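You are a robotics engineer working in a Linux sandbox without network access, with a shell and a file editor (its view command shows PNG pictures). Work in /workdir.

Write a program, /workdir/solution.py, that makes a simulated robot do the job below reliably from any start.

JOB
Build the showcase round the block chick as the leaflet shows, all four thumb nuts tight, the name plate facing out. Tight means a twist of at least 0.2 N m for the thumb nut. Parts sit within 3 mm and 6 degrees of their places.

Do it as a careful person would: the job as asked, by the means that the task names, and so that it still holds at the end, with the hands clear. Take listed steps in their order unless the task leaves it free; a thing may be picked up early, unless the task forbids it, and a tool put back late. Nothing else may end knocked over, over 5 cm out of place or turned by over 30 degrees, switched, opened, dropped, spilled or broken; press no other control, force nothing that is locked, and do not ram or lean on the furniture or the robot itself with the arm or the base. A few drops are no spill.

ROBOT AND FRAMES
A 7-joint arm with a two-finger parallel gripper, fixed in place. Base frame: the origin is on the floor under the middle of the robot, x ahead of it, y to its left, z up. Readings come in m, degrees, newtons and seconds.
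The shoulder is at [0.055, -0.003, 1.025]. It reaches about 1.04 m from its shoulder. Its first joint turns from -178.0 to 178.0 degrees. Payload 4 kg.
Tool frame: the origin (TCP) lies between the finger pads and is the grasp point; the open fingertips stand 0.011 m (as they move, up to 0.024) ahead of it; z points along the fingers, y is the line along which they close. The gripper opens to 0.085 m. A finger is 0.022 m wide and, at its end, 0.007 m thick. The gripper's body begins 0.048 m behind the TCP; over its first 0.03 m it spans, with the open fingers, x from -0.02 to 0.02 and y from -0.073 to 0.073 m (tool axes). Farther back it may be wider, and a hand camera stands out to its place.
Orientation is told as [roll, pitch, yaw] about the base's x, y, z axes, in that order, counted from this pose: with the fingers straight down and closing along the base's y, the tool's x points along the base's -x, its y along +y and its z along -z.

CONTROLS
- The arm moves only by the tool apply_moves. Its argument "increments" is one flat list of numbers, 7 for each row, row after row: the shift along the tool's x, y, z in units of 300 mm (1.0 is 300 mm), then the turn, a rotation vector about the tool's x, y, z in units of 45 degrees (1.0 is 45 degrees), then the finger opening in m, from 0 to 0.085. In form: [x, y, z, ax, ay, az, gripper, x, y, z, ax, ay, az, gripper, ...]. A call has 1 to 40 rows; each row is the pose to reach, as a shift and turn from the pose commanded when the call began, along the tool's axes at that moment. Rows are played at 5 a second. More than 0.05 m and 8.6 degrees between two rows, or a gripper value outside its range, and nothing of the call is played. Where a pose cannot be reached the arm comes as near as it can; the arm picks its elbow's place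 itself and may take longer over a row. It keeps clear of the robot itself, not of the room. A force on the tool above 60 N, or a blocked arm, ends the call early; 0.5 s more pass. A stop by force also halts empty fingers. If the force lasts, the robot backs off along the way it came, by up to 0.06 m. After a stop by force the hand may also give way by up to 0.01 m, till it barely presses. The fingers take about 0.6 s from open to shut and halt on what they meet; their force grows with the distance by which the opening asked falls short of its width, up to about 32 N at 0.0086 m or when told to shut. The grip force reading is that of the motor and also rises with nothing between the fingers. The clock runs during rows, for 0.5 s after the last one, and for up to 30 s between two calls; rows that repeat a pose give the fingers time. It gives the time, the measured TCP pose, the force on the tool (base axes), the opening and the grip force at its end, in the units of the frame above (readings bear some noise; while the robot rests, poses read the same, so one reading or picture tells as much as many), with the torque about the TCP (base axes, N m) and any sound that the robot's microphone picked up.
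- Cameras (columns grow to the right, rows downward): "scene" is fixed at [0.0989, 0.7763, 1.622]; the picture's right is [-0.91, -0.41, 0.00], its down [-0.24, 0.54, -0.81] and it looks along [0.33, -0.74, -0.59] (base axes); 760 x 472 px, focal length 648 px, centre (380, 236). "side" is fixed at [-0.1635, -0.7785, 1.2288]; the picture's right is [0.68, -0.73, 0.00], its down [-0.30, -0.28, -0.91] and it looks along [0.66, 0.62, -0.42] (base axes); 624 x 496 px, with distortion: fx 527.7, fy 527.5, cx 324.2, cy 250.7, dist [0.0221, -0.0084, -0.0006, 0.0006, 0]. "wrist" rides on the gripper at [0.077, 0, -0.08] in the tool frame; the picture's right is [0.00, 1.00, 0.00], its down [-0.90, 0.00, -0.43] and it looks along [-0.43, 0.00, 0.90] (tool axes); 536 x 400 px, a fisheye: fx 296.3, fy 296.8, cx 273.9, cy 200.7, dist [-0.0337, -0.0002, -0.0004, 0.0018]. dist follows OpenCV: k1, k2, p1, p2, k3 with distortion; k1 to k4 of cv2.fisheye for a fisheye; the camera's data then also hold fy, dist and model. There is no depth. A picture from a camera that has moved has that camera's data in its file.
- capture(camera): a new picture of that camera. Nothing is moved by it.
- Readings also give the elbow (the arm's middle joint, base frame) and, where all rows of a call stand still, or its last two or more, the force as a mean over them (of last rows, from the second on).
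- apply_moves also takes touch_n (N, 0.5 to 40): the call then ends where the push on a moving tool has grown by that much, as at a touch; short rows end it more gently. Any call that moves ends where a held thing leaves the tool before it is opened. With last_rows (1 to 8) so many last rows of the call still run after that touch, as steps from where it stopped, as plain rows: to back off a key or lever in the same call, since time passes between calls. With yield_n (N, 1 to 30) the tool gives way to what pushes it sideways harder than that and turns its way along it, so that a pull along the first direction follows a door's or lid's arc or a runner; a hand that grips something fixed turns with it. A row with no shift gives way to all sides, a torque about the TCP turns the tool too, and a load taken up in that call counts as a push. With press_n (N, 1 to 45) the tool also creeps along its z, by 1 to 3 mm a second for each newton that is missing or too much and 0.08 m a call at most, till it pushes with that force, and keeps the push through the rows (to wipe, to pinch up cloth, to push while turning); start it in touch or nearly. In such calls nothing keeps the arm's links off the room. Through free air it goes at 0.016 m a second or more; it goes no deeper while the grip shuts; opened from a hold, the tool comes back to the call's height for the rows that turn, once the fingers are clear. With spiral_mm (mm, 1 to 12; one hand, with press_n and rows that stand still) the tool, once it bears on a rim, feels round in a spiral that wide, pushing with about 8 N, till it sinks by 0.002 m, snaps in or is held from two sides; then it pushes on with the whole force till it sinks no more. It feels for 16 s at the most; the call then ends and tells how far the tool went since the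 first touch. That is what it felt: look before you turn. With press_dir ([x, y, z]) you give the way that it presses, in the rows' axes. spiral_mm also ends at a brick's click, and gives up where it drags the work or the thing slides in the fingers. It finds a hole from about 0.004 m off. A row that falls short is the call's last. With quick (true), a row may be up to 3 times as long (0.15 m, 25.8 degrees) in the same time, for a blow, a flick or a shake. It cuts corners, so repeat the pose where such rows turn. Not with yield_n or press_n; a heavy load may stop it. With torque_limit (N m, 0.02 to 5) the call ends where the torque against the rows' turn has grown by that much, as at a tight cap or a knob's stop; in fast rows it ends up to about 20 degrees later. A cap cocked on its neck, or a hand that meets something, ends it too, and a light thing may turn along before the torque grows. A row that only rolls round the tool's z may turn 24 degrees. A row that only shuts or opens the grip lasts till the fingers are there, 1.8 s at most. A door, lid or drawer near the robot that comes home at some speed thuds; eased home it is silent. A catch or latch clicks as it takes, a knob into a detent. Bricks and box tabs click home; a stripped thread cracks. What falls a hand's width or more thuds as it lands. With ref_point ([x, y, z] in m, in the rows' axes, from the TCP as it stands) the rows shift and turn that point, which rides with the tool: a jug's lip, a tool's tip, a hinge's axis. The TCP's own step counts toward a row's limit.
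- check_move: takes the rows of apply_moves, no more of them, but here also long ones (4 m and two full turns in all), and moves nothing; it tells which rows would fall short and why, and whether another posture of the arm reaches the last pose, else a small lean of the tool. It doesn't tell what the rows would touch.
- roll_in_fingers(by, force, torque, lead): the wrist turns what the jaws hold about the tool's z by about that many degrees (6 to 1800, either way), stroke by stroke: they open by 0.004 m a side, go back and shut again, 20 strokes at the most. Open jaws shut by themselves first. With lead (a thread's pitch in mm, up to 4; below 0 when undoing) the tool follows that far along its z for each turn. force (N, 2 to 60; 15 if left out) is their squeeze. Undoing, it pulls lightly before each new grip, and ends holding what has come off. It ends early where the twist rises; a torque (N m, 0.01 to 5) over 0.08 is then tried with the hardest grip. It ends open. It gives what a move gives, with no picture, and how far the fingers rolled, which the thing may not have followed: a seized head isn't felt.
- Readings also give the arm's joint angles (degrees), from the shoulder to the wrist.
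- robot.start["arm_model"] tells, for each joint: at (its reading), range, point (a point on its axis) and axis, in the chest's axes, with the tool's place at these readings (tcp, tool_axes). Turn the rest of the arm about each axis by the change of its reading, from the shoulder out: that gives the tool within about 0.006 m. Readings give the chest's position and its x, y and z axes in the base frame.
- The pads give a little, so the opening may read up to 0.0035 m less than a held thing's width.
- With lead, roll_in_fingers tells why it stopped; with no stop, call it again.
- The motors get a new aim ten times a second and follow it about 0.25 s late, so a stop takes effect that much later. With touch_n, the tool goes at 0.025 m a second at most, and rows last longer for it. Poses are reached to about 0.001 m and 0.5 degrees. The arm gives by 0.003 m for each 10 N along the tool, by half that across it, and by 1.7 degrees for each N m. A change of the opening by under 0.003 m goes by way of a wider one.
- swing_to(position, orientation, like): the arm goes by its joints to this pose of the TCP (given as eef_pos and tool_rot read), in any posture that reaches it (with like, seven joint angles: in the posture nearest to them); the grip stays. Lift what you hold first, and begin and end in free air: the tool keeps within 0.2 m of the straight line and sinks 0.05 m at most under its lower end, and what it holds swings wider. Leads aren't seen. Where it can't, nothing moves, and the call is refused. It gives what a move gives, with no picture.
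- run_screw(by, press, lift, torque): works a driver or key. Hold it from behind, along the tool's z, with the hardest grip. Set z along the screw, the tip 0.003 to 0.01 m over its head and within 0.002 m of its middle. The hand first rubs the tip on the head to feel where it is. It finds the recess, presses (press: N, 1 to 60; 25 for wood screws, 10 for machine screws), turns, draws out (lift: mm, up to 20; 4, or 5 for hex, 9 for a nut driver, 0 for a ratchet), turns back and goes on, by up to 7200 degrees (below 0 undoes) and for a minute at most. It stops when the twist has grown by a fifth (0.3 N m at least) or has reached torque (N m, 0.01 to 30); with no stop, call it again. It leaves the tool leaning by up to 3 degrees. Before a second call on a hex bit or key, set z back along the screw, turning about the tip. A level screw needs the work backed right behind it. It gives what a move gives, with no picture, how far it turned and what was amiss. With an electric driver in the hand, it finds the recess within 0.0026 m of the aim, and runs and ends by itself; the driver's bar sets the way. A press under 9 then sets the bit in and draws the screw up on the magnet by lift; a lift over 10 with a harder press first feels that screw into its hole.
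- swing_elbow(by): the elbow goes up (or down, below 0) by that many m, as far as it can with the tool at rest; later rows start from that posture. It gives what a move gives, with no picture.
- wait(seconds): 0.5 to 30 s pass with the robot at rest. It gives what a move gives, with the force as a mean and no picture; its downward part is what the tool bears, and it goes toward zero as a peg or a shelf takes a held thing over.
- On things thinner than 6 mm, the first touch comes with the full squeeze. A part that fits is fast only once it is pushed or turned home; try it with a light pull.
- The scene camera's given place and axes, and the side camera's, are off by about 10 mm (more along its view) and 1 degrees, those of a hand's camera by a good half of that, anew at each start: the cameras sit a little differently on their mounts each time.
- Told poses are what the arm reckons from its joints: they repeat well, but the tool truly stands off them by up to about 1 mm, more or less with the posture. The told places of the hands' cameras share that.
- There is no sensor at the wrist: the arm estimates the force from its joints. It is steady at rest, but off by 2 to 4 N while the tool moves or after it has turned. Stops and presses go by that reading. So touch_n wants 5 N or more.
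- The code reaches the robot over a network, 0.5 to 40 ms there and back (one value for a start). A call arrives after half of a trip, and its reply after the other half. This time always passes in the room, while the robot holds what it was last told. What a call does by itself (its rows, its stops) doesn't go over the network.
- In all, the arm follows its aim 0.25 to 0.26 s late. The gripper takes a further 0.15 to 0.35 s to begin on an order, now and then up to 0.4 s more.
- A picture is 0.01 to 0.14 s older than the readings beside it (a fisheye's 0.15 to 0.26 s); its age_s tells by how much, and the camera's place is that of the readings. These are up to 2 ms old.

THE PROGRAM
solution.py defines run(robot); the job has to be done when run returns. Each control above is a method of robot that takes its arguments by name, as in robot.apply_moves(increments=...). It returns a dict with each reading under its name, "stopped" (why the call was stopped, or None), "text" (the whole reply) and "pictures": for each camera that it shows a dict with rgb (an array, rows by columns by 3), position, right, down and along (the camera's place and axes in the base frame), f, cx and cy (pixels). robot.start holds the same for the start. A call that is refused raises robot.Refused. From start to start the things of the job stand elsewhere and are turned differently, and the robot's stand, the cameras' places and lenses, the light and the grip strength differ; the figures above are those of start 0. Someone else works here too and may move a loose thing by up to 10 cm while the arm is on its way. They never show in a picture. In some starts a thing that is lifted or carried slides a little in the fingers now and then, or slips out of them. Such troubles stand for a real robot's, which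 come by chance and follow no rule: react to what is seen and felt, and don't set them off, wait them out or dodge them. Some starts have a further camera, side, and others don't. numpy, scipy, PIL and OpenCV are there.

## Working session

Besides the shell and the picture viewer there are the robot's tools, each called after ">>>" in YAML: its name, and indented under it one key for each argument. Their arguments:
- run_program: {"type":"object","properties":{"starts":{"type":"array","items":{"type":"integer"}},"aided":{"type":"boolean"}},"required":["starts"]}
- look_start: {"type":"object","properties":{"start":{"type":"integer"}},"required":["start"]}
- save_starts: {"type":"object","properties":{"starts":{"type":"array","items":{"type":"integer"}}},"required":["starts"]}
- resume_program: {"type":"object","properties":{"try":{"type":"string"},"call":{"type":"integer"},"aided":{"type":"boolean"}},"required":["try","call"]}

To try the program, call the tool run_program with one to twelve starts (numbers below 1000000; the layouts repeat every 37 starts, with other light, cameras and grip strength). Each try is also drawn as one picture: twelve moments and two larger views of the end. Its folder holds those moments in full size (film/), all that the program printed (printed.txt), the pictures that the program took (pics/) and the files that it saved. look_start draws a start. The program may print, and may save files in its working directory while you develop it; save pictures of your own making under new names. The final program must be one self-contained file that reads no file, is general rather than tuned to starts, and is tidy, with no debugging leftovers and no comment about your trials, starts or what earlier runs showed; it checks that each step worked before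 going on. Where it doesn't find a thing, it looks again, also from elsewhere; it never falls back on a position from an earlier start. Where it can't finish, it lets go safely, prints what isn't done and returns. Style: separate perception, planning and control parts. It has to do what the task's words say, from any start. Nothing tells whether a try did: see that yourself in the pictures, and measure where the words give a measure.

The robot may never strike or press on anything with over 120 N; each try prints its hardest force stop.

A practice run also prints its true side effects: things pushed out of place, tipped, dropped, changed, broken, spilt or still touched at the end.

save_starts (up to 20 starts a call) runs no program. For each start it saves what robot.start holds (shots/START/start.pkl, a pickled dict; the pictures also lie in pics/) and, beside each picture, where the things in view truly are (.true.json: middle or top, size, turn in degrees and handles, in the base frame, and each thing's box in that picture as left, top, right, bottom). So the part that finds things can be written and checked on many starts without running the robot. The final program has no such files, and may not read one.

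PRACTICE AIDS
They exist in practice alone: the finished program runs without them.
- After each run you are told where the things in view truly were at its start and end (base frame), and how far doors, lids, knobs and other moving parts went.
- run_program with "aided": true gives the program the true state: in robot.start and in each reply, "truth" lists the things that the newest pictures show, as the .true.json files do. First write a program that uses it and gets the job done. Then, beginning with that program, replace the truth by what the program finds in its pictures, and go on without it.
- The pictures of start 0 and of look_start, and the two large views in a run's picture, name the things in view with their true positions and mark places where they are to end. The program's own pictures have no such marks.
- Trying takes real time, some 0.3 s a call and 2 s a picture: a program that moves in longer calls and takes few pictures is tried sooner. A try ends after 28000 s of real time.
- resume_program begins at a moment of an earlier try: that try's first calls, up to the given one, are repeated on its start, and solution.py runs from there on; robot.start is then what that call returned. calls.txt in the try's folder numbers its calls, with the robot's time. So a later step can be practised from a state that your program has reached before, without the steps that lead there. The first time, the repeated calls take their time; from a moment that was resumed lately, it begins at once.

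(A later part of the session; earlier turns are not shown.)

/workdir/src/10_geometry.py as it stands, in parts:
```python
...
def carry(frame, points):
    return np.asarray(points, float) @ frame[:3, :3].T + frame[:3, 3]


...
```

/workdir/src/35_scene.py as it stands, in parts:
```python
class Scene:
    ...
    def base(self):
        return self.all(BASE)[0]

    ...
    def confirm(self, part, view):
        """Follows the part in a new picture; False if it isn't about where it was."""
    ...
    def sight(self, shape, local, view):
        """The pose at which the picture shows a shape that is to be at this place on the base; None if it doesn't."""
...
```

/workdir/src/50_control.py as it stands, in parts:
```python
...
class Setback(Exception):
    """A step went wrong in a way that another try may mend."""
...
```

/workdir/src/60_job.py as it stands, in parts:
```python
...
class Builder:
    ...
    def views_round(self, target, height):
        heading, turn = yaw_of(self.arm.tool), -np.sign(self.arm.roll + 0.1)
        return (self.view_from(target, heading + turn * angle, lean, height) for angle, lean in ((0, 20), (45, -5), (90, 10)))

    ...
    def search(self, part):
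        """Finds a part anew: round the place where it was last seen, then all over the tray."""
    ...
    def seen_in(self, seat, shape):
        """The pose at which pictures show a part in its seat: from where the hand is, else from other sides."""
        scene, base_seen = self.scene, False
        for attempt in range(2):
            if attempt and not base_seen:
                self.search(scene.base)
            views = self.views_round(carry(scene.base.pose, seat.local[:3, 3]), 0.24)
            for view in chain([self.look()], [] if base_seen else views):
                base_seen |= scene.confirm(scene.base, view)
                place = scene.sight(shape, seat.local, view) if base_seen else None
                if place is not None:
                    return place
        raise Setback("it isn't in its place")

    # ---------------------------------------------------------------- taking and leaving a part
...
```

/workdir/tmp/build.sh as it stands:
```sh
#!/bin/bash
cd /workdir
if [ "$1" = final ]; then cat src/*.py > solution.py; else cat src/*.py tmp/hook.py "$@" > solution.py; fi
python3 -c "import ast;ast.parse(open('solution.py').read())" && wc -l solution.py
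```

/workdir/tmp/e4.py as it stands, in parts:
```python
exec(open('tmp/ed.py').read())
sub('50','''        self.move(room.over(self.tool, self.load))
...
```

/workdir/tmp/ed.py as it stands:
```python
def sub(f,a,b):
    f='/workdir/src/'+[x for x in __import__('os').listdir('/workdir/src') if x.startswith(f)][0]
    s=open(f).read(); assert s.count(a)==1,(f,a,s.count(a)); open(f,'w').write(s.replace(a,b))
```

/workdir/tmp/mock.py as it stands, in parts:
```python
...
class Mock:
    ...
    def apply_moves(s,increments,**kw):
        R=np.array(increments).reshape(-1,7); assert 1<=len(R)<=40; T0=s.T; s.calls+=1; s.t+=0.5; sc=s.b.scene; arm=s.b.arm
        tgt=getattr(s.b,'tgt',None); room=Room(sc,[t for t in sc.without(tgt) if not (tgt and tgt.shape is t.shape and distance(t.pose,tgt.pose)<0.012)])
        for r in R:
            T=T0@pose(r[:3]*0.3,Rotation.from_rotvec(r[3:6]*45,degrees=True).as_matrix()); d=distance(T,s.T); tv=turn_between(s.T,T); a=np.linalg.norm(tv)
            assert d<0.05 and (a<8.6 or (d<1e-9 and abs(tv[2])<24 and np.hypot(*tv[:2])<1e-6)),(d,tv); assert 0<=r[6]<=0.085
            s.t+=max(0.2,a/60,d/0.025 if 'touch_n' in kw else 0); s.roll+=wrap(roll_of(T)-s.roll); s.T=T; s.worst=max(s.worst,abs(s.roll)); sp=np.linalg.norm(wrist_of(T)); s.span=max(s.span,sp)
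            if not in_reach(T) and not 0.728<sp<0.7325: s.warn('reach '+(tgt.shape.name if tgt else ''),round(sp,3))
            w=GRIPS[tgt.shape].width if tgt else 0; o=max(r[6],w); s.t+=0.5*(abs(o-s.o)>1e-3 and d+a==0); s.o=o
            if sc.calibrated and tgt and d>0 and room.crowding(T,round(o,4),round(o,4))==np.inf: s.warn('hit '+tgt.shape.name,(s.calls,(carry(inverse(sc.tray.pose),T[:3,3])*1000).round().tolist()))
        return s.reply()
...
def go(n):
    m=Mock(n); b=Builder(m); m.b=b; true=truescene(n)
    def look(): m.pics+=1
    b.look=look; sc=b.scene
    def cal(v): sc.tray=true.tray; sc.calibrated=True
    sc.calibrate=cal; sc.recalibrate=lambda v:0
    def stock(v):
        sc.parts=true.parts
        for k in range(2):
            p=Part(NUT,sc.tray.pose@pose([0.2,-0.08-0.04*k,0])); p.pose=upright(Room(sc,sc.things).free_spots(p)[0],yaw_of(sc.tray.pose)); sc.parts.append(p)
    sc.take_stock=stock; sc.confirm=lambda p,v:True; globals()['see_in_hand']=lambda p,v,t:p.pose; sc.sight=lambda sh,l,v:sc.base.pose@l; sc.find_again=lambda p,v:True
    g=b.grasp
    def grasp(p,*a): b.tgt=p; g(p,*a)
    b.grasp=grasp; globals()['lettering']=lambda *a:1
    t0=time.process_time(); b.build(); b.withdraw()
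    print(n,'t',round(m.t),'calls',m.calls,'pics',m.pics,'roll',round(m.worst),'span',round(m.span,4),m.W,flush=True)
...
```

```bash
cd /workdir; cat > tmp/e5.py <<'E'
exec(open('tmp/ed.py').read())
sub('60','''        scene, base_seen = self.scene, False
        for attempt in range(2):
            if attempt and not base_seen:
                self.search(scene.base)
            views = self.views_round(carry(scene.base.pose, seat.local[:3, 3]), 0.24)
            for view in chain([self.look()], [] if base_seen else views):
                base_seen |= scene.confirm(scene.base, view)
                place = scene.sight(shape, seat.local, view) if base_seen else None
                if place is not None:
                    return place
        raise Setback("it isn't in its place")
''','''        scene, base_seen = self.scene, False
        for last in (False, True):
            for view in chain([self.look()], self.views_round(carry(scene.base.pose, seat.local[:3, 3]), 0.24)):
                base_seen |= scene.confirm(scene.base, view)
                place = scene.sight(shape, seat.local, view)
                if place is not None:
                    return place
            if base_seen or last:
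                raise Setback("it isn't in its place")
            self.search(scene.base)
''')
E
python3 tmp/e5.py; sed -i "s/lambda p,v,t:p.pose/lambda p,v,t,*a:p.pose/" tmp/mock.py; export OMP_NUM_THREADS=1; (timeout 500 python3 tmp/mock.py $(seq 0 18) > tmp/mock1.txt 2>&1 &); timeout 500 python3 tmp/mock.py $(seq 19 36) > tmp/mock2.txt 2>&1; sleep 20; cat tmp/mock1.txt tmp/mock2.txt | cut -c1-220
```

```text
0 t 964 calls 251 pics 78 roll 141 span 0.7275 {'hit bearing': (17, [-36.0, 9.0, 44.0])}
1 t 982 calls 261 pics 82 roll 170 span 0.729 {}
2 t 979 calls 259 pics 80 roll 160 span 0.6832 {'hit bearing': (17, [-18.0, 14.0, 44.0])}
3 t 1014 calls 272 pics 84 roll 171 span 0.7164 {}
4 t 994 calls 269 pics 84 roll 152 span 0.7289 {}
5 t 971 calls 252 pics 78 roll 460 span 0.7288 {'hit bearing': (17, [-27.0, 21.0, 44.0])}
6 t 996 calls 269 pics 84 roll 165 span 0.7288 {'hit bearing': (16, [165.0, -21.0, 23.0])}
7 t 976 calls 260 pics 82 roll 172 span 0.7285 {}
8 t 1016 calls 277 pics 86 roll 180 span 0.7288 {'hit bearing': (35, [-20.0, 40.0, 44.0])}
9 t 996 calls 268 pics 84 roll 173 span 0.7289 {'hit bearing': (16, [120.0, -111.0, 23.0])}
10 t 1025 calls 279 pics 86 roll 178 span 0.6435 {}
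11 t 1027 calls 278 pics 86 roll 171 span 0.7165 {}
12 t 1016 calls 279 pics 86 roll 171 span 0.7288 {'hit bearing': (34, [210.0, -111.0, 23.0])}
13 t 995 calls 269 pics 84 roll 161 span 0.7289 {}
14 t 1022 calls 278 pics 86 roll 157 span 0.7289 {'reach name plate': np.float64(0.725)}
15 t 1029 calls 285 pics 88 roll 158 span 0.7287 {'hit bearing': (35, [-22.0, 22.0, 44.0])}
16 t 1016 calls 278 pics 86 roll 156 span 0.7289 {}
17 t 990 calls 262 pics 82 roll 170 span 0.6399 {}
18 t 997 calls 269 pics 84 roll 162 span 0.662 {}
19 t 1017 calls 278 pics 86 roll 174 span 0.7286 {}
20 t 997 calls 269 pics 84 roll 173 span 0.6887 {}
21 t 984 calls 261 pics 82 roll 175 span 0.6888 {}
22 t 998 calls 268 pics 84 roll 160 span 0.6938 {}
23 t 983 calls 262 pics 82 roll 172 span 0.7286 {}
24 t 999 calls 269 pics 84 roll 180 span 0.695 {}
25 t 1003 calls 270 pics 84 roll 165 span 0.7288 {}
26 t 964 calls 251 pics 78 roll 166 span 0.7288 {'hit bearing': (17, [-26.0, 11.0, 44.0])}
27 t 982 calls 262 pics 82 roll 268 span 0.7289 {'hit bearing': (28, [-22.0, 22.0, 44.0])}
28 t 1006 calls 271 pics 84 roll 178 span 0.7284 {}
29 t 1014 calls 277 pics 86 roll 165 span 0.729 {}
30 t 1017 calls 277 pics 86 roll 169 span 0.6937 {}
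31 t 972 calls 260 pics 82 roll 173 span 0.7289 {}
32 t 973 calls 258 pics 80 roll 162 span 0.7271 {'hit bearing': (17, [-29.0, 46.0, 44.0])}
33 t 1001 calls 268 pics 84 roll 168 span 0.729 {'hit bearing': (35, [-29.0, 27.0, 44.0])}
34 t 1046 calls 288 pics 88 roll 309 span 0.6327 {'hit bearing': (37, [-20.0, 40.0, 44.0])}
35 t 987 calls 261 pics 80 roll 179 span 0.729 {'hit bearing': (17, [-52.0, 27.0, 44.0])}
36 t 1012 calls 271 pics 84 roll 178 span 0.714 {}
```

```bash
cd /workdir; export OMP_NUM_THREADS=1; sed -i "s/s.worst=max(s.worst,abs(s.roll));/s.worst=max(s.worst,abs(s.roll)); abs(s.roll)>185 and s.warn('roll',(s.calls,[f.function for f in __import__('inspect').stack(0)[3:8]],round(s.roll),round(roll_of(T0)),round(tilt_of(T0@DOWN)),T0[:3,3].round(2)));/" tmp/mock.py; python3 tmp/mock.py 5 27 34
```

```text
5 t 971 calls 252 pics 78 roll 460 span 0.7288 {'roll': (1, ['travel', 'view_from', 'tour', 'survey', 'build'], -188, -180, 0, array([ 0.46, -0.  ,  1.05])), 'hit bearing': (17, [-27.0, 21.0, 44.0])}
27 t 982 calls 262 pics 82 roll 268 span 0.7289 {'roll': (1, ['travel', 'view_from', 'tour', 'survey', 'build'], -194, -174, 0, array([ 0.46, -0.04,  1.03])), 'hit bearing': (28, [-22.0, 22.0, 44.0])}
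34 t 1046 calls 288 pics 88 roll 309 span 0.6327 {'roll': (1, ['travel', 'view_from', 'tour', 'survey', 'build'], -187, -177, 0, array([ 0.47, -0.02,  1.04])), 'hit bearing': (37, [-20.0, 40.0, 44.0])}
```

```bash
cd /workdir; tmp/build.sh; cp -r src tmp/src_v4
```

```text
2134 solution.py
```

>>> run_program:
  starts: [38,39,41,42,48,51,52,57,61,62,66,70]
  aided: true

```text
start 38: the program ran to its end; ended at 1077 s after 403 calls; force stops 0; side effects: none; picture: runs/019_start38/film.png
truly, at the start (base frame, m): showcase base middle [0.58, 0.346, 0.816], turned -45.0 degrees; thrust bearing middle [0.462, 0.159, 0.745], turned 43.0 degrees; red turntable middle [0.724, 0.01, 0.762], turned 77.0 degrees; block chick middle [0.64, 0.099, 0.776], turned 116.0 degrees; showcase lid middle [0.806, 0.163, 0.765], turned -45.0 degrees; slotted post middle [0.364, 0.371, 0.799], turned -45.0 degrees; clear pane middle [0.279, 0.477, 0.797], turned -45.0 degrees; slotted post middle [0.414, 0.421, 0.799], turned -45.0 degrees; clear pane middle [0.322, 0.52, 0.797], turned -45.0 degrees; slotted post middle [0.463, 0.47, 0.799], turned -45.0 degrees; clear pane middle [0.364, 0.562, 0.797], turned -45.0 degrees; slotted post middle [0.513, 0.52, 0.799], turned -45.0 degrees; clear pane middle [0.407, 0.605, 0.797], turned -45.0 degrees; name plate middle [0.742, 0.297, 0.763], turned -45.0 degrees; thumb nut middle [0.257, 0.451, 0.756], turned 92.0 degrees; thumb nut middle [0.326, 0.297, 0.747], turned 67.0 degrees
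truly, at the end (base frame, m): showcase base middle [0.548, 0.348, 0.816], turned -41.0 degrees; thrust bearing middle [0.554, 0.356, 0.776], turned 62.0 degrees; red turntable middle [0.555, 0.356, 0.794], turned 111.0 degrees; block chick middle [0.557, 0.359, 0.826], turned -41.0 degrees; showcase lid middle [0.553, 0.356, 0.883], turned -41.0 degrees; slotted post middle [0.651, 0.362, 0.817], turned -44.0 degrees; clear pane middle [0.601, 0.407, 0.819], turned -41.0 degrees; slotted post middle [0.549, 0.452, 0.817], turned -40.0 degrees; clear pane middle [0.606, 0.311, 0.819], turned -131.0 degrees; slotted post middle [0.56, 0.259, 0.817], turned -41.0 degrees; clear pane middle [0.505, 0.401, 0.819], turned -132.0 degrees; slotted post middle [0.458, 0.35, 0.817], turned -42.0 degrees; clear pane middle [0.509, 0.305, 0.819], turned -42.0 degrees; name plate middle [0.491, 0.283, 0.781], turned -41.0 degrees; thumb nut middle [0.56, 0.26, 0.882], turned 168.0 degrees; thumb nut middle [0.65, 0.362, 0.882], turned 146.0 degrees
The showcase is built.

start 39: the program ran to its end; ended at 1189 s after 494 calls; force stops 0; side effects: none; picture: runs/019_start39/film.png
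truly, at the start (base frame, m): showcase base middle [0.499, -0.095, 0.816], turned 101.0 degrees; thrust bearing middle [0.405, -0.27, 0.754], turned 77.0 degrees; red turntable middle [0.387, -0.367, 0.762], turned 93.0 degrees; block chick middle [0.49, -0.25, 0.776], turned -175.0 degrees; showcase lid middle [0.535, -0.405, 0.765], turned -90.0 degrees; slotted post middle [0.37, 0.055, 0.799], turned -90.0 degrees; clear pane middle [0.385, 0.19, 0.797], turned -90.0 degrees; slotted post middle [0.44, 0.055, 0.799], turned -90.0 degrees; clear pane middle [0.445, 0.19, 0.797], turned -90.0 degrees; slotted post middle [0.51, 0.055, 0.799], turned -90.0 degrees; clear pane middle [0.505, 0.19, 0.797], turned -90.0 degrees; slotted post middle [0.58, 0.055, 0.799], turned -90.0 degrees; clear pane middle [0.565, 0.19, 0.797], turned -90.0 degrees; name plate middle [0.585, -0.265, 0.763], turned -90.0 degrees; thumb nut middle [0.387, 0.291, 0.75], turned -16.0 degrees; thumb nut middle [0.294, 0.129, 0.747], turned -14.0 degrees
truly, at the end (base frame, m): showcase base middle [0.499, -0.093, 0.816], turned 101.0 degrees; thrust bearing middle [0.49, -0.095, 0.776], turned 103.0 degrees; red turntable middle [0.489, -0.094, 0.794], turned 134.0 degrees; block chick middle [0.485, -0.094, 0.826], turned 101.0 degrees; showcase lid middle [0.49, -0.095, 0.883], turned -79.0 degrees; slotted post middle [0.57, -0.147, 0.817], turned -79.0 degrees; clear pane middle [0.557, -0.08, 0.819], turned -79.0 degrees; slotted post middle [0.543, -0.014, 0.817], turned -78.0 degrees; clear pane middle [0.503, -0.16, 0.819], turned -168.0 degrees; slotted post middle [0.436, -0.174, 0.817], turned -79.0 degrees; clear pane middle [0.476, -0.026, 0.819], turned -168.0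 degrees; slotted post middle [0.409, -0.041, 0.817], turned -78.0 degrees; clear pane middle [0.423, -0.107, 0.819], turned -78.0 degrees; name plate middle [0.583, -0.076, 0.781], turned 101.0 degrees; thumb nut middle [0.409, -0.042, 0.882], turned 165.0 degrees; thumb nut middle [0.569, -0.148, 0.882], turned -104.0 degrees
nut: it slipped out of the fingers; trying again
nut: it has slid in the fingers; trying again
nut: it has slid in the fingers; trying again
nut: it has slid in the fingers; trying again
nut: it has slid in the fingers; trying again
nut: it has slid in the fingers; trying again
Not in place or not tight: nut.

start 41: the program ran to its end; ended at 945 s after 375 calls; force stops 0; side effects: none; picture: runs/019_start41/film.png
truly, at the start (base frame, m): showcase base middle [0.508, 0.287, 0.816], turned 140.0 degrees; thrust bearing middle [0.5, 0.059, 0.754], turned 109.0 degrees; red turntable middle [0.64, -0.032, 0.762], turned -45.0 degrees; block chick middle [0.363, 0.196, 0.776], turned -115.0 degrees; showcase lid middle [0.735, 0.092, 0.765], turned -45.0 degrees; slotted post middle [0.293, 0.301, 0.799], turned -45.0 degrees; clear pane middle [0.209, 0.407, 0.797], turned -45.0 degrees; slotted post middle [0.343, 0.35, 0.799], turned -45.0 degrees; clear pane middle [0.251, 0.449, 0.797], turned -45.0 degrees; slotted post middle [0.392, 0.4, 0.799], turned -45.0 degrees; clear pane middle [0.293, 0.491, 0.797], turned -45.0 degrees; slotted post middle [0.442, 0.449, 0.799], turned -45.0 degrees; clear pane middle [0.336, 0.534, 0.797], turned -45.0 degrees; name plate middle [0.672, 0.226, 0.763], turned -45.0 degrees; thumb nut middle [0.274, 0.204, 0.747], turned -40.0 degrees; thumb nut middle [0.198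, 0.289, 0.747], turned 55.0 degrees
truly, at the end (base frame, m): showcase base middle [0.49, 0.282, 0.816], turned 139.0 degrees; thrust bearing middle [0.484, 0.275, 0.776], turned 128.0 degrees; red turntable middle [0.484, 0.275, 0.794], turned -14.0 degrees; block chick middle [0.482, 0.272, 0.826], turned 139.0 degrees; showcase lid middle [0.484, 0.275, 0.883], turned -41.0 degrees; slotted post middle [0.58, 0.281, 0.817], turned -42.0 degrees; clear pane middle [0.529, 0.326, 0.819], turned -40.0 degrees; slotted post middle [0.477, 0.371, 0.817], turned -42.0 degrees; clear pane middle [0.535, 0.23, 0.819], turned -131.0 degrees; slotted post middle [0.491, 0.178, 0.817], turned -42.0 degrees; clear pane middle [0.432, 0.32, 0.819], turned -132.0 degrees; slotted post middle [0.387, 0.268, 0.817], turned -41.0 degrees; clear pane middle [0.439, 0.224, 0.819], turned -41.0 degrees; name plate middle [0.672, 0.226, 0.763], turned -45.0 degrees; thumb nut middle [0.58, 0.281, 0.882], turned 35.0 degrees; thumb nut middle [0.576, 0.435, 0.753], turned 116.0 degrees
nut: it slipped out of the fingers; trying again
Stopped: a nut isn't on its rod.
Not in place or not tight: nut, nut, nut, nut, name plate.

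start 42: the program ran to its end; ended at 1154 s after 362 calls; force stops 0; side effects: none; picture: runs/019_start42/film.png
truly, at the start (base frame, m): showcase base middle [0.455, 0.402, 0.816], turned 135.0 degrees; thrust bearing middle [0.574, 0.31, 0.754], turned 169.0 degrees; red turntable middle [0.605, 0.074, 0.762], turned -45.0 degrees; block chick middle [0.539, 0.22, 0.776], turned 67.0 degrees; showcase lid middle [0.7, 0.198, 0.765], turned -45.0 degrees; slotted post middle [0.258, 0.407, 0.799], turned -45.0 degrees; clear pane middle [0.173, 0.513, 0.797], turned -45.0 degrees; slotted post middle [0.308, 0.456, 0.799], turned -45.0 degrees; clear pane middle [0.216, 0.555, 0.797], turned -45.0 degrees; slotted post middle [0.357, 0.506, 0.799], turned -45.0 degrees; clear pane middle [0.258, 0.598, 0.797], turned -45.0 degrees; slotted post middle [0.407, 0.555, 0.799], turned -45.0 degrees; clear pane middle [0.301, 0.64, 0.797], turned -45.0 degrees; name plate middle [0.636, 0.332, 0.763], turned -45.0 degrees; thumb nut middle [0.114, 0.51, 0.756], turned -60.0 degrees; thumb nut middle [0.206, 0.419, 0.756], turned 101.0 degrees
truly, at the end (base frame, m): showcase base middle [0.456, 0.4, 0.816], turned 136.0 degrees; thrust bearing middle [0.45, 0.393, 0.776], turned -161.0 degrees; red turntable middle [0.45, 0.393, 0.794], turned -14.0 degrees; block chick middle [0.447, 0.39, 0.826], turned 137.0 degrees; showcase lid middle [0.449, 0.393, 0.883], turned -44.0 degrees; slotted post middle [0.546, 0.394, 0.817], turned -45.0 degrees; clear pane middle [0.498, 0.441, 0.819], turned -44.0 degrees; slotted post middle [0.448, 0.489, 0.817], turned -43.0 degrees; clear pane middle [0.401, 0.441, 0.819], turned -134.0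 degrees; slotted post middle [0.451, 0.296, 0.817], turned -44.0 degrees; clear pane middle [0.5, 0.345, 0.819], turned -134.0 degrees; slotted post middle [0.353, 0.392, 0.817], turned -44.0 degrees; clear pane middle [0.403, 0.343, 0.819], turned -44.0 degrees; name plate middle [0.516, 0.462, 0.781], turned 136.0 degrees; thumb nut middle [0.353, 0.392, 0.882], turned 57.0 degrees; thumb nut middle [0.448, 0.489, 0.882], turned -136.0 degrees
The showcase is built.

start 48: the program ran to its end; ended at 1076 s after 519 calls; force stops 0; side effects: case nut0 on the floor; picture: runs/019_start48/film.png
truly, at the start (base frame, m): showcase base middle [0.403, 0.382, 0.816], turned -45.0 degrees; thrust bearing middle [0.418, 0.138, 0.754], turned 68.0 degrees; red turntable middle [0.534, 0.074, 0.762], turned -45.0 degrees; block chick middle [0.479, 0.232, 0.776], turned -148.0 degrees; showcase lid middle [0.629, 0.198, 0.765], turned -45.0 degrees; slotted post middle [0.187, 0.407, 0.799], turned -45.0 degrees; clear pane middle [0.103, 0.513, 0.797], turned -45.0 degrees; slotted post middle [0.237, 0.456, 0.799], turned -45.0 degrees; clear pane middle [0.145, 0.555, 0.797], turned -45.0 degrees; slotted post middle [0.286, 0.506, 0.799], turned -45.0 degrees; clear pane middle [0.187, 0.598, 0.797], turned -45.0 degrees; slotted post middle [0.336, 0.555, 0.799], turned -45.0 degrees; clear pane middle [0.23, 0.64, 0.797], turned -45.0 degrees; name plate middle [0.566, 0.332, 0.763], turned -45.0 degrees; thumb nut middle [0.109, 0.371, 0.747], turned 165.0 degrees; thumb nut middle [0.313, 0.189, 0.75], turned -26.0 degrees
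truly, at the end (base frame, m): showcase base middle [0.394, 0.402, 0.816], turned -44.0 degrees; thrust bearing middle [0.401, 0.41, 0.776], turned 83.0 degrees; red turntable middle [0.401, 0.409, 0.794], turned 0.0 degrees; block chick middle [0.405, 0.412, 0.826], turned -44.0 degrees; showcase lid middle [0.402, 0.41, 0.883], turned -44.0 degrees; slotted post middle [0.399, 0.506, 0.817], turned -44.0 degrees; clear pane middle [0.448, 0.46, 0.819], turned -43.0 degrees; slotted post middle [0.497, 0.412, 0.817], turned -44.0 degrees; clear pane middle [0.352, 0.458, 0.819], turned -134.0 degrees; slotted post middle [0.304, 0.408, 0.817], turned -44.0 degrees; clear pane middle [0.451, 0.363, 0.819], turned -134.0 degrees; slotted post middle [0.403, 0.314, 0.817], turned -44.0 degrees; clear pane middle [0.354, 0.361, 0.819], turned -44.0 degrees; name plate middle [0.566, 0.332, 0.763], turned -45.0 degrees; thumb nut middle [0.587, 0.755, 0.013], turned -174.0 degrees; thumb nut middle [0.399, 0.505, 0.882], turned 81.0 degrees
nut: it isn't where it was; trying again
nut: it slipped out of the fingers; trying again
nut: the fingers didn't shut on it; trying again
nut: the fingers didn't shut on it; trying again
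nut: the fingers didn't shut on it; trying again
nut: the fingers didn't shut on it; trying again
nut: the fingers didn't shut on it; trying again
nut: the fingers didn't shut on it; trying again
nut: the fingers didn't shut on it; trying again
Stopped: the nut went wrong 8 times.
Not in place or not tight: nut, nut, nut, nut, name plate.

start 51: the program ran to its end; ended at 1115 s after 390 calls; force stops 0; side effects: none; picture: runs/019_start51/film.png
truly, at the start (base frame, m): showcase base middle [0.511, 0.396, 0.817], turned -134.0 degrees; thrust bearing middle [0.529, 0.16, 0.754], turned -89.0 degrees; red turntable middle [0.61, 0.076, 0.762], turned 128.0 degrees; block chick middle [0.57, 0.253, 0.776], turned 136.0 degrees; showcase lid middle [0.735, 0.163, 0.765], turned -45.0 degrees; slotted post middle [0.294, 0.372, 0.799], turned -45.0 degrees; clear pane middle [0.209, 0.478, 0.797], turned -45.0 degrees; slotted post middle [0.343, 0.421, 0.799], turned -45.0 degrees; clear pane middle [0.251, 0.52, 0.797], turned -45.0 degrees; slotted post middle [0.393, 0.47, 0.799], turned -45.0 degrees; clear pane middle [0.294, 0.562, 0.797], turned -45.0 degrees; slotted post middle [0.442, 0.52, 0.799], turned -45.0 degrees; clear pane middle [0.336, 0.605, 0.797], turned -45.0 degrees; name plate middle [0.672, 0.298, 0.763], turned -45.0 degrees; thumb nut middle [0.344, 0.226, 0.75], turned -75.0 degrees; thumb nut middle [0.362, 0.334, 0.756], turned -100.0 degrees
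truly, at the end (base frame, m): showcase base middle [0.497, 0.393, 0.816], turned -135.0 degrees; thrust bearing middle [0.505, 0.386, 0.776], turned -74.0 degrees; red turntable middle [0.505, 0.386, 0.794], turned 157.0 degrees; block chick middle [0.508, 0.383, 0.826], turned -134.0 degrees; showcase lid middle [0.506, 0.386, 0.883], turned -45.0 degrees; slotted post middle [0.602, 0.385, 0.817], turned -46.0 degrees; clear pane middle [0.553, 0.435, 0.819], turned -45.0 degrees; slotted post middle [0.505, 0.482, 0.817], turned -45.0 degrees; clear pane middle [0.554, 0.338, 0.819], turned -135.0 degrees; slotted post middle [0.505, 0.289, 0.817], turned -46.0 degrees; clear pane middle [0.458, 0.435, 0.819], turned -135.0 degrees; slotted post middle [0.408, 0.387, 0.817], turned -46.0 degrees; clear pane middle [0.457, 0.339, 0.819], turned -45.0 degrees; name plate middle [0.436, 0.454, 0.781], turned -135.0 degrees; thumb nut middle [0.601, 0.385, 0.882], turned 32.0 degrees; thumb nut middle [0.504, 0.29, 0.882], turned -177.0 degrees
The showcase is built.

start 52: the program ran to its end; ended at 1105 s after 394 calls; force stops 0; side effects: none; picture: runs/019_start52/film.png
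truly, at the start (base frame, m): showcase base middle [0.58, 0.276, 0.816], turned -45.0 degrees; thrust bearing middle [0.554, 0.088, 0.754], turned -19.0 degrees; red turntable middle [0.724, -0.054, 0.762], turned 138.0 degrees; block chick middle [0.416, 0.144, 0.771], turned -77.0 degrees; showcase lid middle [0.806, 0.092, 0.765], turned -45.0 degrees; slotted post middle [0.364, 0.301, 0.799], turned -45.0 degrees; clear pane middle [0.279, 0.407, 0.797], turned -45.0 degrees; slotted post middle [0.414, 0.35, 0.799], turned -45.0 degrees; clear pane middle [0.322, 0.449, 0.797], turned -45.0 degrees; slotted post middle [0.463, 0.4, 0.799], turned -45.0 degrees; clear pane middle [0.364, 0.491, 0.797], turned -45.0 degrees; slotted post middle [0.513, 0.449, 0.799], turned -45.0 degrees; clear pane middle [0.407, 0.534, 0.797], turned -45.0 degrees; name plate middle [0.742, 0.226, 0.763], turned -45.0 degrees; thumb nut middle [0.545, 0.422, 0.756], turned 162.0 degrees; thumb nut middle [0.365, 0.201, 0.747], turned -106.0 degrees
truly, at the end (base frame, m): showcase base middle [0.555, 0.277, 0.816], turned -43.0 degrees; thrust bearing middle [0.563, 0.285, 0.776], turned 0.0 degrees; red turntable middle [0.563, 0.285, 0.794], turned 170.0 degrees; block chick middle [0.566, 0.287, 0.826], turned -43.0 degrees; showcase lid middle [0.562, 0.285, 0.883], turned -42.0 degrees; slotted post middle [0.658, 0.289, 0.817], turned -43.0 degrees; clear pane middle [0.609, 0.335, 0.819], turned -42.0 degrees; slotted post middle [0.559, 0.381, 0.817], turned -42.0 degrees; clear pane middle [0.612, 0.24, 0.819], turned -133.0 degrees; slotted post middle [0.566, 0.188, 0.817], turned -42.0 degrees; clear pane middle [0.512, 0.33, 0.819], turned -133.0 degrees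; slotted post middle [0.466, 0.28, 0.817], turned -43.0 degrees; clear pane middle [0.517, 0.234, 0.819], turned -43.0 degrees; name plate middle [0.497, 0.214, 0.781], turned -43.0 degrees; thumb nut middle [0.466, 0.281, 0.882], turned -63.0 degrees; thumb nut middle [0.658, 0.289, 0.882], turned -15.0 degrees
The showcase is built.

start 57: the program ran to its end; ended at 1004 s after 373 calls; force stops 0; side effects: none; picture: runs/019_start57/film.png
truly, at the start (base frame, m): showcase base middle [0.474, 0.311, 0.816], turned -45.0 degrees; thrust bearing middle [0.511, 0.059, 0.754], turned 168.0 degrees; red turntable middle [0.605, 0.004, 0.762], turned -45.0 degrees; block chick middle [0.565, 0.19, 0.776], turned -45.0 degrees; showcase lid middle [0.7, 0.127, 0.765], turned -45.0 degrees; slotted post middle [0.258, 0.336, 0.799], turned -45.0 degrees; clear pane middle [0.173, 0.442, 0.797], turned -45.0 degrees; slotted post middle [0.308, 0.385, 0.799], turned -45.0 degrees; clear pane middle [0.216, 0.484, 0.797], turned -45.0 degrees; slotted post middle [0.357, 0.435, 0.799], turned -45.0 degrees; clear pane middle [0.258, 0.527, 0.797], turned -45.0 degrees; slotted post middle [0.407, 0.484, 0.799], turned -45.0 degrees; clear pane middle [0.301, 0.569, 0.797], turned -45.0 degrees; name plate middle [0.636, 0.262, 0.763], turned -45.0 degrees; thumb nut middle [0.089, 0.457, 0.756], turned -80.0 degrees; thumb nut middle [0.33, 0.157, 0.747], turned 129.0 degrees
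truly, at the end (base frame, m): showcase base middle [0.47, 0.325, 0.816], turned -45.0 degrees; thrust bearing middle [0.477, 0.332, 0.776], turned -162.0 degrees; red turntable middle [0.477, 0.333, 0.794], turned 0.0 degrees; block chick middle [0.479, 0.336, 0.826], turned -45.0 degrees; showcase lid middle [0.477, 0.332, 0.883], turned -45.0 degrees; slotted post middle [0.573, 0.333, 0.817], turned -45.0 degrees; clear pane middle [0.525, 0.381, 0.819], turned -45.0 degrees; slotted post middle [0.477, 0.428, 0.817], turned -44.0 degrees; clear pane middle [0.526, 0.285, 0.819], turned -135.0 degrees; slotted post middle [0.477, 0.237, 0.817], turned -45.0 degrees; clear pane middle [0.429, 0.38, 0.819], turned -135.0 degrees; slotted post middle [0.38, 0.332, 0.817], turned -45.0 degrees; clear pane middle [0.429, 0.285, 0.819], turned -45.0 degrees; name plate middle [0.409, 0.264, 0.781], turned -44.0 degrees; thumb nut middle [0.38, 0.332, 0.882], turned 19.0 degrees; thumb nut middle [0.476, 0.428, 0.882], turned -124.0 degrees
The showcase is built.

start 61: the program ran to its end; ended at 619 s after 344 calls; force stops 0; side effects: none; picture: runs/019_start61/film.png
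truly, at the start (base frame, m): showcase base middle [0.438, 0.346, 0.816], turned -45.0 degrees; thrust bearing middle [0.463, 0.104, 0.754], turned -143.0 degrees; red turntable middle [0.569, 0.039, 0.762], turned -45.0 degrees; block chick middle [0.505, 0.223, 0.776], turned -162.0 degrees; showcase lid middle [0.665, 0.163, 0.765], turned -45.0 degrees; slotted post middle [0.223, 0.371, 0.799], turned -45.0 degrees; clear pane middle [0.138, 0.477, 0.797], turned -45.0 degrees; slotted post middle [0.272, 0.421, 0.799], turned -45.0 degrees; clear pane middle [0.18, 0.52, 0.797], turned -45.0 degrees; slotted post middle [0.322, 0.47, 0.799], turned -45.0 degrees; clear pane middle [0.223, 0.562, 0.797], turned -45.0 degrees; slotted post middle [0.371, 0.52, 0.799], turned -45.0 degrees; clear pane middle [0.265, 0.605, 0.797], turned -45.0 degrees; name plate middle [0.601, 0.297, 0.763], turned -45.0 degrees; thumb nut middle [0.389, 0.109, 0.75], turned 106.0 degrees; thumb nut middle [0.258, 0.308, 0.756], turned 52.0 degrees
truly, at the end (base frame, m): showcase base middle [0.428, 0.356, 0.816], turned -44.0 degrees; thrust bearing middle [0.435, 0.362, 0.776], turned -112.0 degrees; red turntable middle [0.435, 0.363, 0.794], turned 1.0 degrees; block chick middle [0.438, 0.367, 0.826], turned -44.0 degrees; showcase lid middle [0.435, 0.363, 0.883], turned -44.0 degrees; slotted post middle [0.532, 0.365, 0.817], turned -44.0 degrees; clear pane middle [0.482, 0.412, 0.819], turned -44.0 degrees; slotted post middle [0.434, 0.46, 0.817], turned -44.0 degrees; clear pane middle [0.484, 0.316, 0.819], turned 46.0 degrees; slotted post middle [0.436, 0.267, 0.817], turned -44.0 degrees; clear pane middle [0.386, 0.41, 0.819], turned -133.0 degrees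; slotted post middle [0.339, 0.362, 0.817], turned 136.0 degrees; clear pane middle [0.388, 0.314, 0.819], turned -44.0 degrees; name plate middle [0.601, 0.297, 0.763], turned -45.0 degrees; thumb nut middle [0.562, 0.394, 0.759], turned -43.0 degrees; thumb nut middle [0.258, 0.308, 0.756], turned 52.0 degrees
post: it slipped out of the fingers; trying again
nut: it slipped out of the fingers; trying again
Stopped: a nut isn't on its rod.
Not in place or not tight: nut, nut, nut, nut, name plate.

start 62: the program ran to its end; ended at 1935 s after 397 calls; force stops 0; side effects: none; picture: runs/019_start62/film.png
truly, at the start (base frame, m): showcase base middle [0.58, 0.346, 0.816], turned -45.0 degrees; thrust bearing middle [0.579, 0.129, 0.754], turned 39.0 degrees; red turntable middle [0.711, 0.039, 0.762], turned -45.0 degrees; block chick middle [0.69, 0.223, 0.776], turned 47.0 degrees; showcase lid middle [0.806, 0.163, 0.765], turned -45.0 degrees; slotted post middle [0.364, 0.371, 0.799], turned -45.0 degrees; clear pane middle [0.279, 0.477, 0.797], turned -45.0 degrees; slotted post middle [0.414, 0.421, 0.799], turned -45.0 degrees; clear pane middle [0.322, 0.52, 0.797], turned -45.0 degrees; slotted post middle [0.463, 0.47, 0.799], turned -45.0 degrees; clear pane middle [0.364, 0.562, 0.797], turned -45.0 degrees; slotted post middle [0.513, 0.52, 0.799], turned -45.0 degrees; clear pane middle [0.407, 0.605, 0.797], turned -45.0 degrees; name plate middle [0.742, 0.297, 0.763], turned -45.0 degrees; thumb nut middle [0.483, 0.161, 0.75], turned -109.0 degrees; thumb nut middle [0.214, 0.473, 0.756], turned 150.0 degrees
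truly, at the end (base frame, m): showcase base middle [0.545, 0.334, 0.816], turned -44.0 degrees; thrust bearing middle [0.553, 0.341, 0.776], turned 56.0 degrees; red turntable middle [0.553, 0.342, 0.794], turned -14.0 degrees; block chick middle [0.556, 0.345, 0.826], turned -44.0 degrees; showcase lid middle [0.553, 0.341, 0.883], turned -45.0 degrees; slotted post middle [0.649, 0.342, 0.817], turned -45.0 degrees; clear pane middle [0.601, 0.39, 0.819], turned -44.0 degrees; slotted post middle [0.552, 0.437, 0.817], turned -45.0 degrees; clear pane middle [0.602, 0.293, 0.819], turned -135.0 degrees; slotted post middle [0.554, 0.245, 0.817], turned -45.0 degrees; clear pane middle [0.504, 0.389, 0.819], turned -135.0 degrees; slotted post middle [0.456, 0.341, 0.817], turned -44.0 degrees; clear pane middle [0.506, 0.292, 0.819], turned -45.0 degrees; name plate middle [0.742, 0.296, 0.763], turned -45.0 degrees; thumb nut middle [0.551, 0.437, 0.882], turned 155.0 degrees; thumb nut middle [0.553, 0.245, 0.882], turned -122.0 degrees
ABORT time

start 66: the program ran to its end; ended at 6 s after 3 calls; force stops 0; side effects: none; picture: runs/019_start66/film.png
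truly, at the start (base frame, m): showcase base middle [0.544, 0.311, 0.816], turned -45.0 degrees; thrust bearing middle [0.566, 0.102, 0.754], turned -123.0 degrees; red turntable middle [0.675, 0.004, 0.762], turned -45.0 degrees; block chick middle [0.564, -0.005, 0.766], turned -129.0 degrees; showcase lid middle [0.771, 0.127, 0.765], turned -45.0 degrees; slotted post middle [0.329, 0.336, 0.799], turned -45.0 degrees; clear pane middle [0.244, 0.442, 0.797], turned -45.0 degrees; slotted post middle [0.378, 0.385, 0.799], turned -45.0 degrees; clear pane middle [0.286, 0.484, 0.797], turned -45.0 degrees; slotted post middle [0.428, 0.435, 0.799], turned -45.0 degrees; clear pane middle [0.329, 0.527, 0.797], turned -45.0 degrees; slotted post middle [0.477, 0.484, 0.799], turned -45.0 degrees; clear pane middle [0.371, 0.569, 0.797], turned -45.0 degrees; name plate middle [0.707, 0.262, 0.763], turned -45.0 degrees; thumb nut middle [0.637, 0.209, 0.756], turned -141.0 degrees; thumb nut middle [0.391, 0.224, 0.756], turned 154.0 degrees
truly, at the end (base frame, m): showcase base middle [0.544, 0.311, 0.816], turned -45.0 degrees; thrust bearing middle [0.566, 0.102, 0.754], turned -123.0 degrees; red turntable middle [0.675, 0.004, 0.762], turned -45.0 degrees; block chick middle [0.564, -0.005, 0.766], turned -129.0 degrees; showcase lid middle [0.771, 0.127, 0.765], turned -45.0 degrees; slotted post middle [0.329, 0.336, 0.799], turned -45.0 degrees; clear pane middle [0.244, 0.442, 0.797], turned -45.0 degrees; slotted post middle [0.378, 0.385, 0.799], turned -45.0 degrees; clear pane middle [0.286, 0.484, 0.797], turned -45.0 degrees; slotted post middle [0.428, 0.435, 0.799], turned -45.0 degrees; clear pane middle [0.329, 0.527, 0.797], turned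 -45.0 degrees; slotted post middle [0.477, 0.484, 0.799], turned -45.0 degrees; clear pane middle [0.371, 0.569, 0.797], turned -45.0 degrees; name plate middle [0.707, 0.262, 0.763], turned -45.0 degrees; thumb nut middle [0.637, 0.209, 0.756], turned -141.0 degrees; thumb nut middle [0.391, 0.224, 0.756], turned 154.0 degrees
Stopped: -5.037020918038043 is not a number from -5 to 5.
Not in place or not tight: bearing, turntable, chick, post, post, post, post, pane, pane, pane, pane, lid, nut, nut, nut, nut, name plate.

start 70: the program ran to its end; ended at 1133 s after 423 calls; force stops 0; side effects: none; picture: runs/019_start70/film.png
truly, at the start (base frame, m): showcase base middle [0.475, 0.488, 0.816], turned 44.0 degrees; thrust bearing middle [0.501, 0.246, 0.754], turned 27.0 degrees; red turntable middle [0.605, 0.145, 0.762], turned -45.0 degrees; block chick middle [0.392, 0.352, 0.776], turned -148.0 degrees; showcase lid middle [0.7, 0.269, 0.765], turned -45.0 degrees; slotted post middle [0.258, 0.477, 0.799], turned -45.0 degrees; clear pane middle [0.173, 0.583, 0.797], turned -45.0 degrees; slotted post middle [0.308, 0.527, 0.799], turned -45.0 degrees; clear pane middle [0.216, 0.626, 0.797], turned -45.0 degrees; slotted post middle [0.357, 0.576, 0.799], turned -45.0 degrees; clear pane middle [0.258, 0.668, 0.797], turned -45.0 degrees; slotted post middle [0.407, 0.626, 0.799], turned -45.0 degrees; clear pane middle [0.301, 0.711, 0.797], turned -45.0 degrees; name plate middle [0.636, 0.403, 0.763], turned -45.0 degrees; thumb nut middle [0.344, 0.429, 0.756], turned 103.0 degrees; thumb nut middle [0.156, 0.535, 0.756], turned 5.0 degrees
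truly, at the end (base frame, m): showcase base middle [0.457, 0.464, 0.816], turned 45.0 degrees; thrust bearing middle [0.45, 0.472, 0.776], turned 43.0 degrees; red turntable middle [0.45, 0.471, 0.794], turned -14.0 degrees; block chick middle [0.447, 0.474, 0.826], turned 45.0 degrees; showcase lid middle [0.45, 0.471, 0.883], turned -45.0 degrees; slotted post middle [0.45, 0.568, 0.817], turned -45.0 degrees; clear pane middle [0.498, 0.519, 0.819], turned -45.0 degrees; slotted post middle [0.546, 0.471, 0.817], turned -45.0 degrees; clear pane middle [0.402, 0.519, 0.819], turned -135.0 degrees; slotted post middle [0.354, 0.471, 0.817], turned -46.0 degrees; clear pane middle [0.498, 0.423, 0.819], turned -135.0 degrees; slotted post middle [0.45, 0.374, 0.817], turned -45.0 degrees; clear pane middle [0.402, 0.423, 0.819], turned -45.0 degrees; name plate middle [0.518, 0.403, 0.781], turned 46.0 degrees; thumb nut middle [0.45, 0.375, 0.882], turned -128.0 degrees; thumb nut middle [0.354, 0.471, 0.882], turned -61.0 degrees
pane: it slipped out of the fingers; trying again
pane: it slipped out of the fingers; trying again
pane: it isn't where it was; trying again
nut: it slipped out of the fingers; trying again
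The showcase is built.
```

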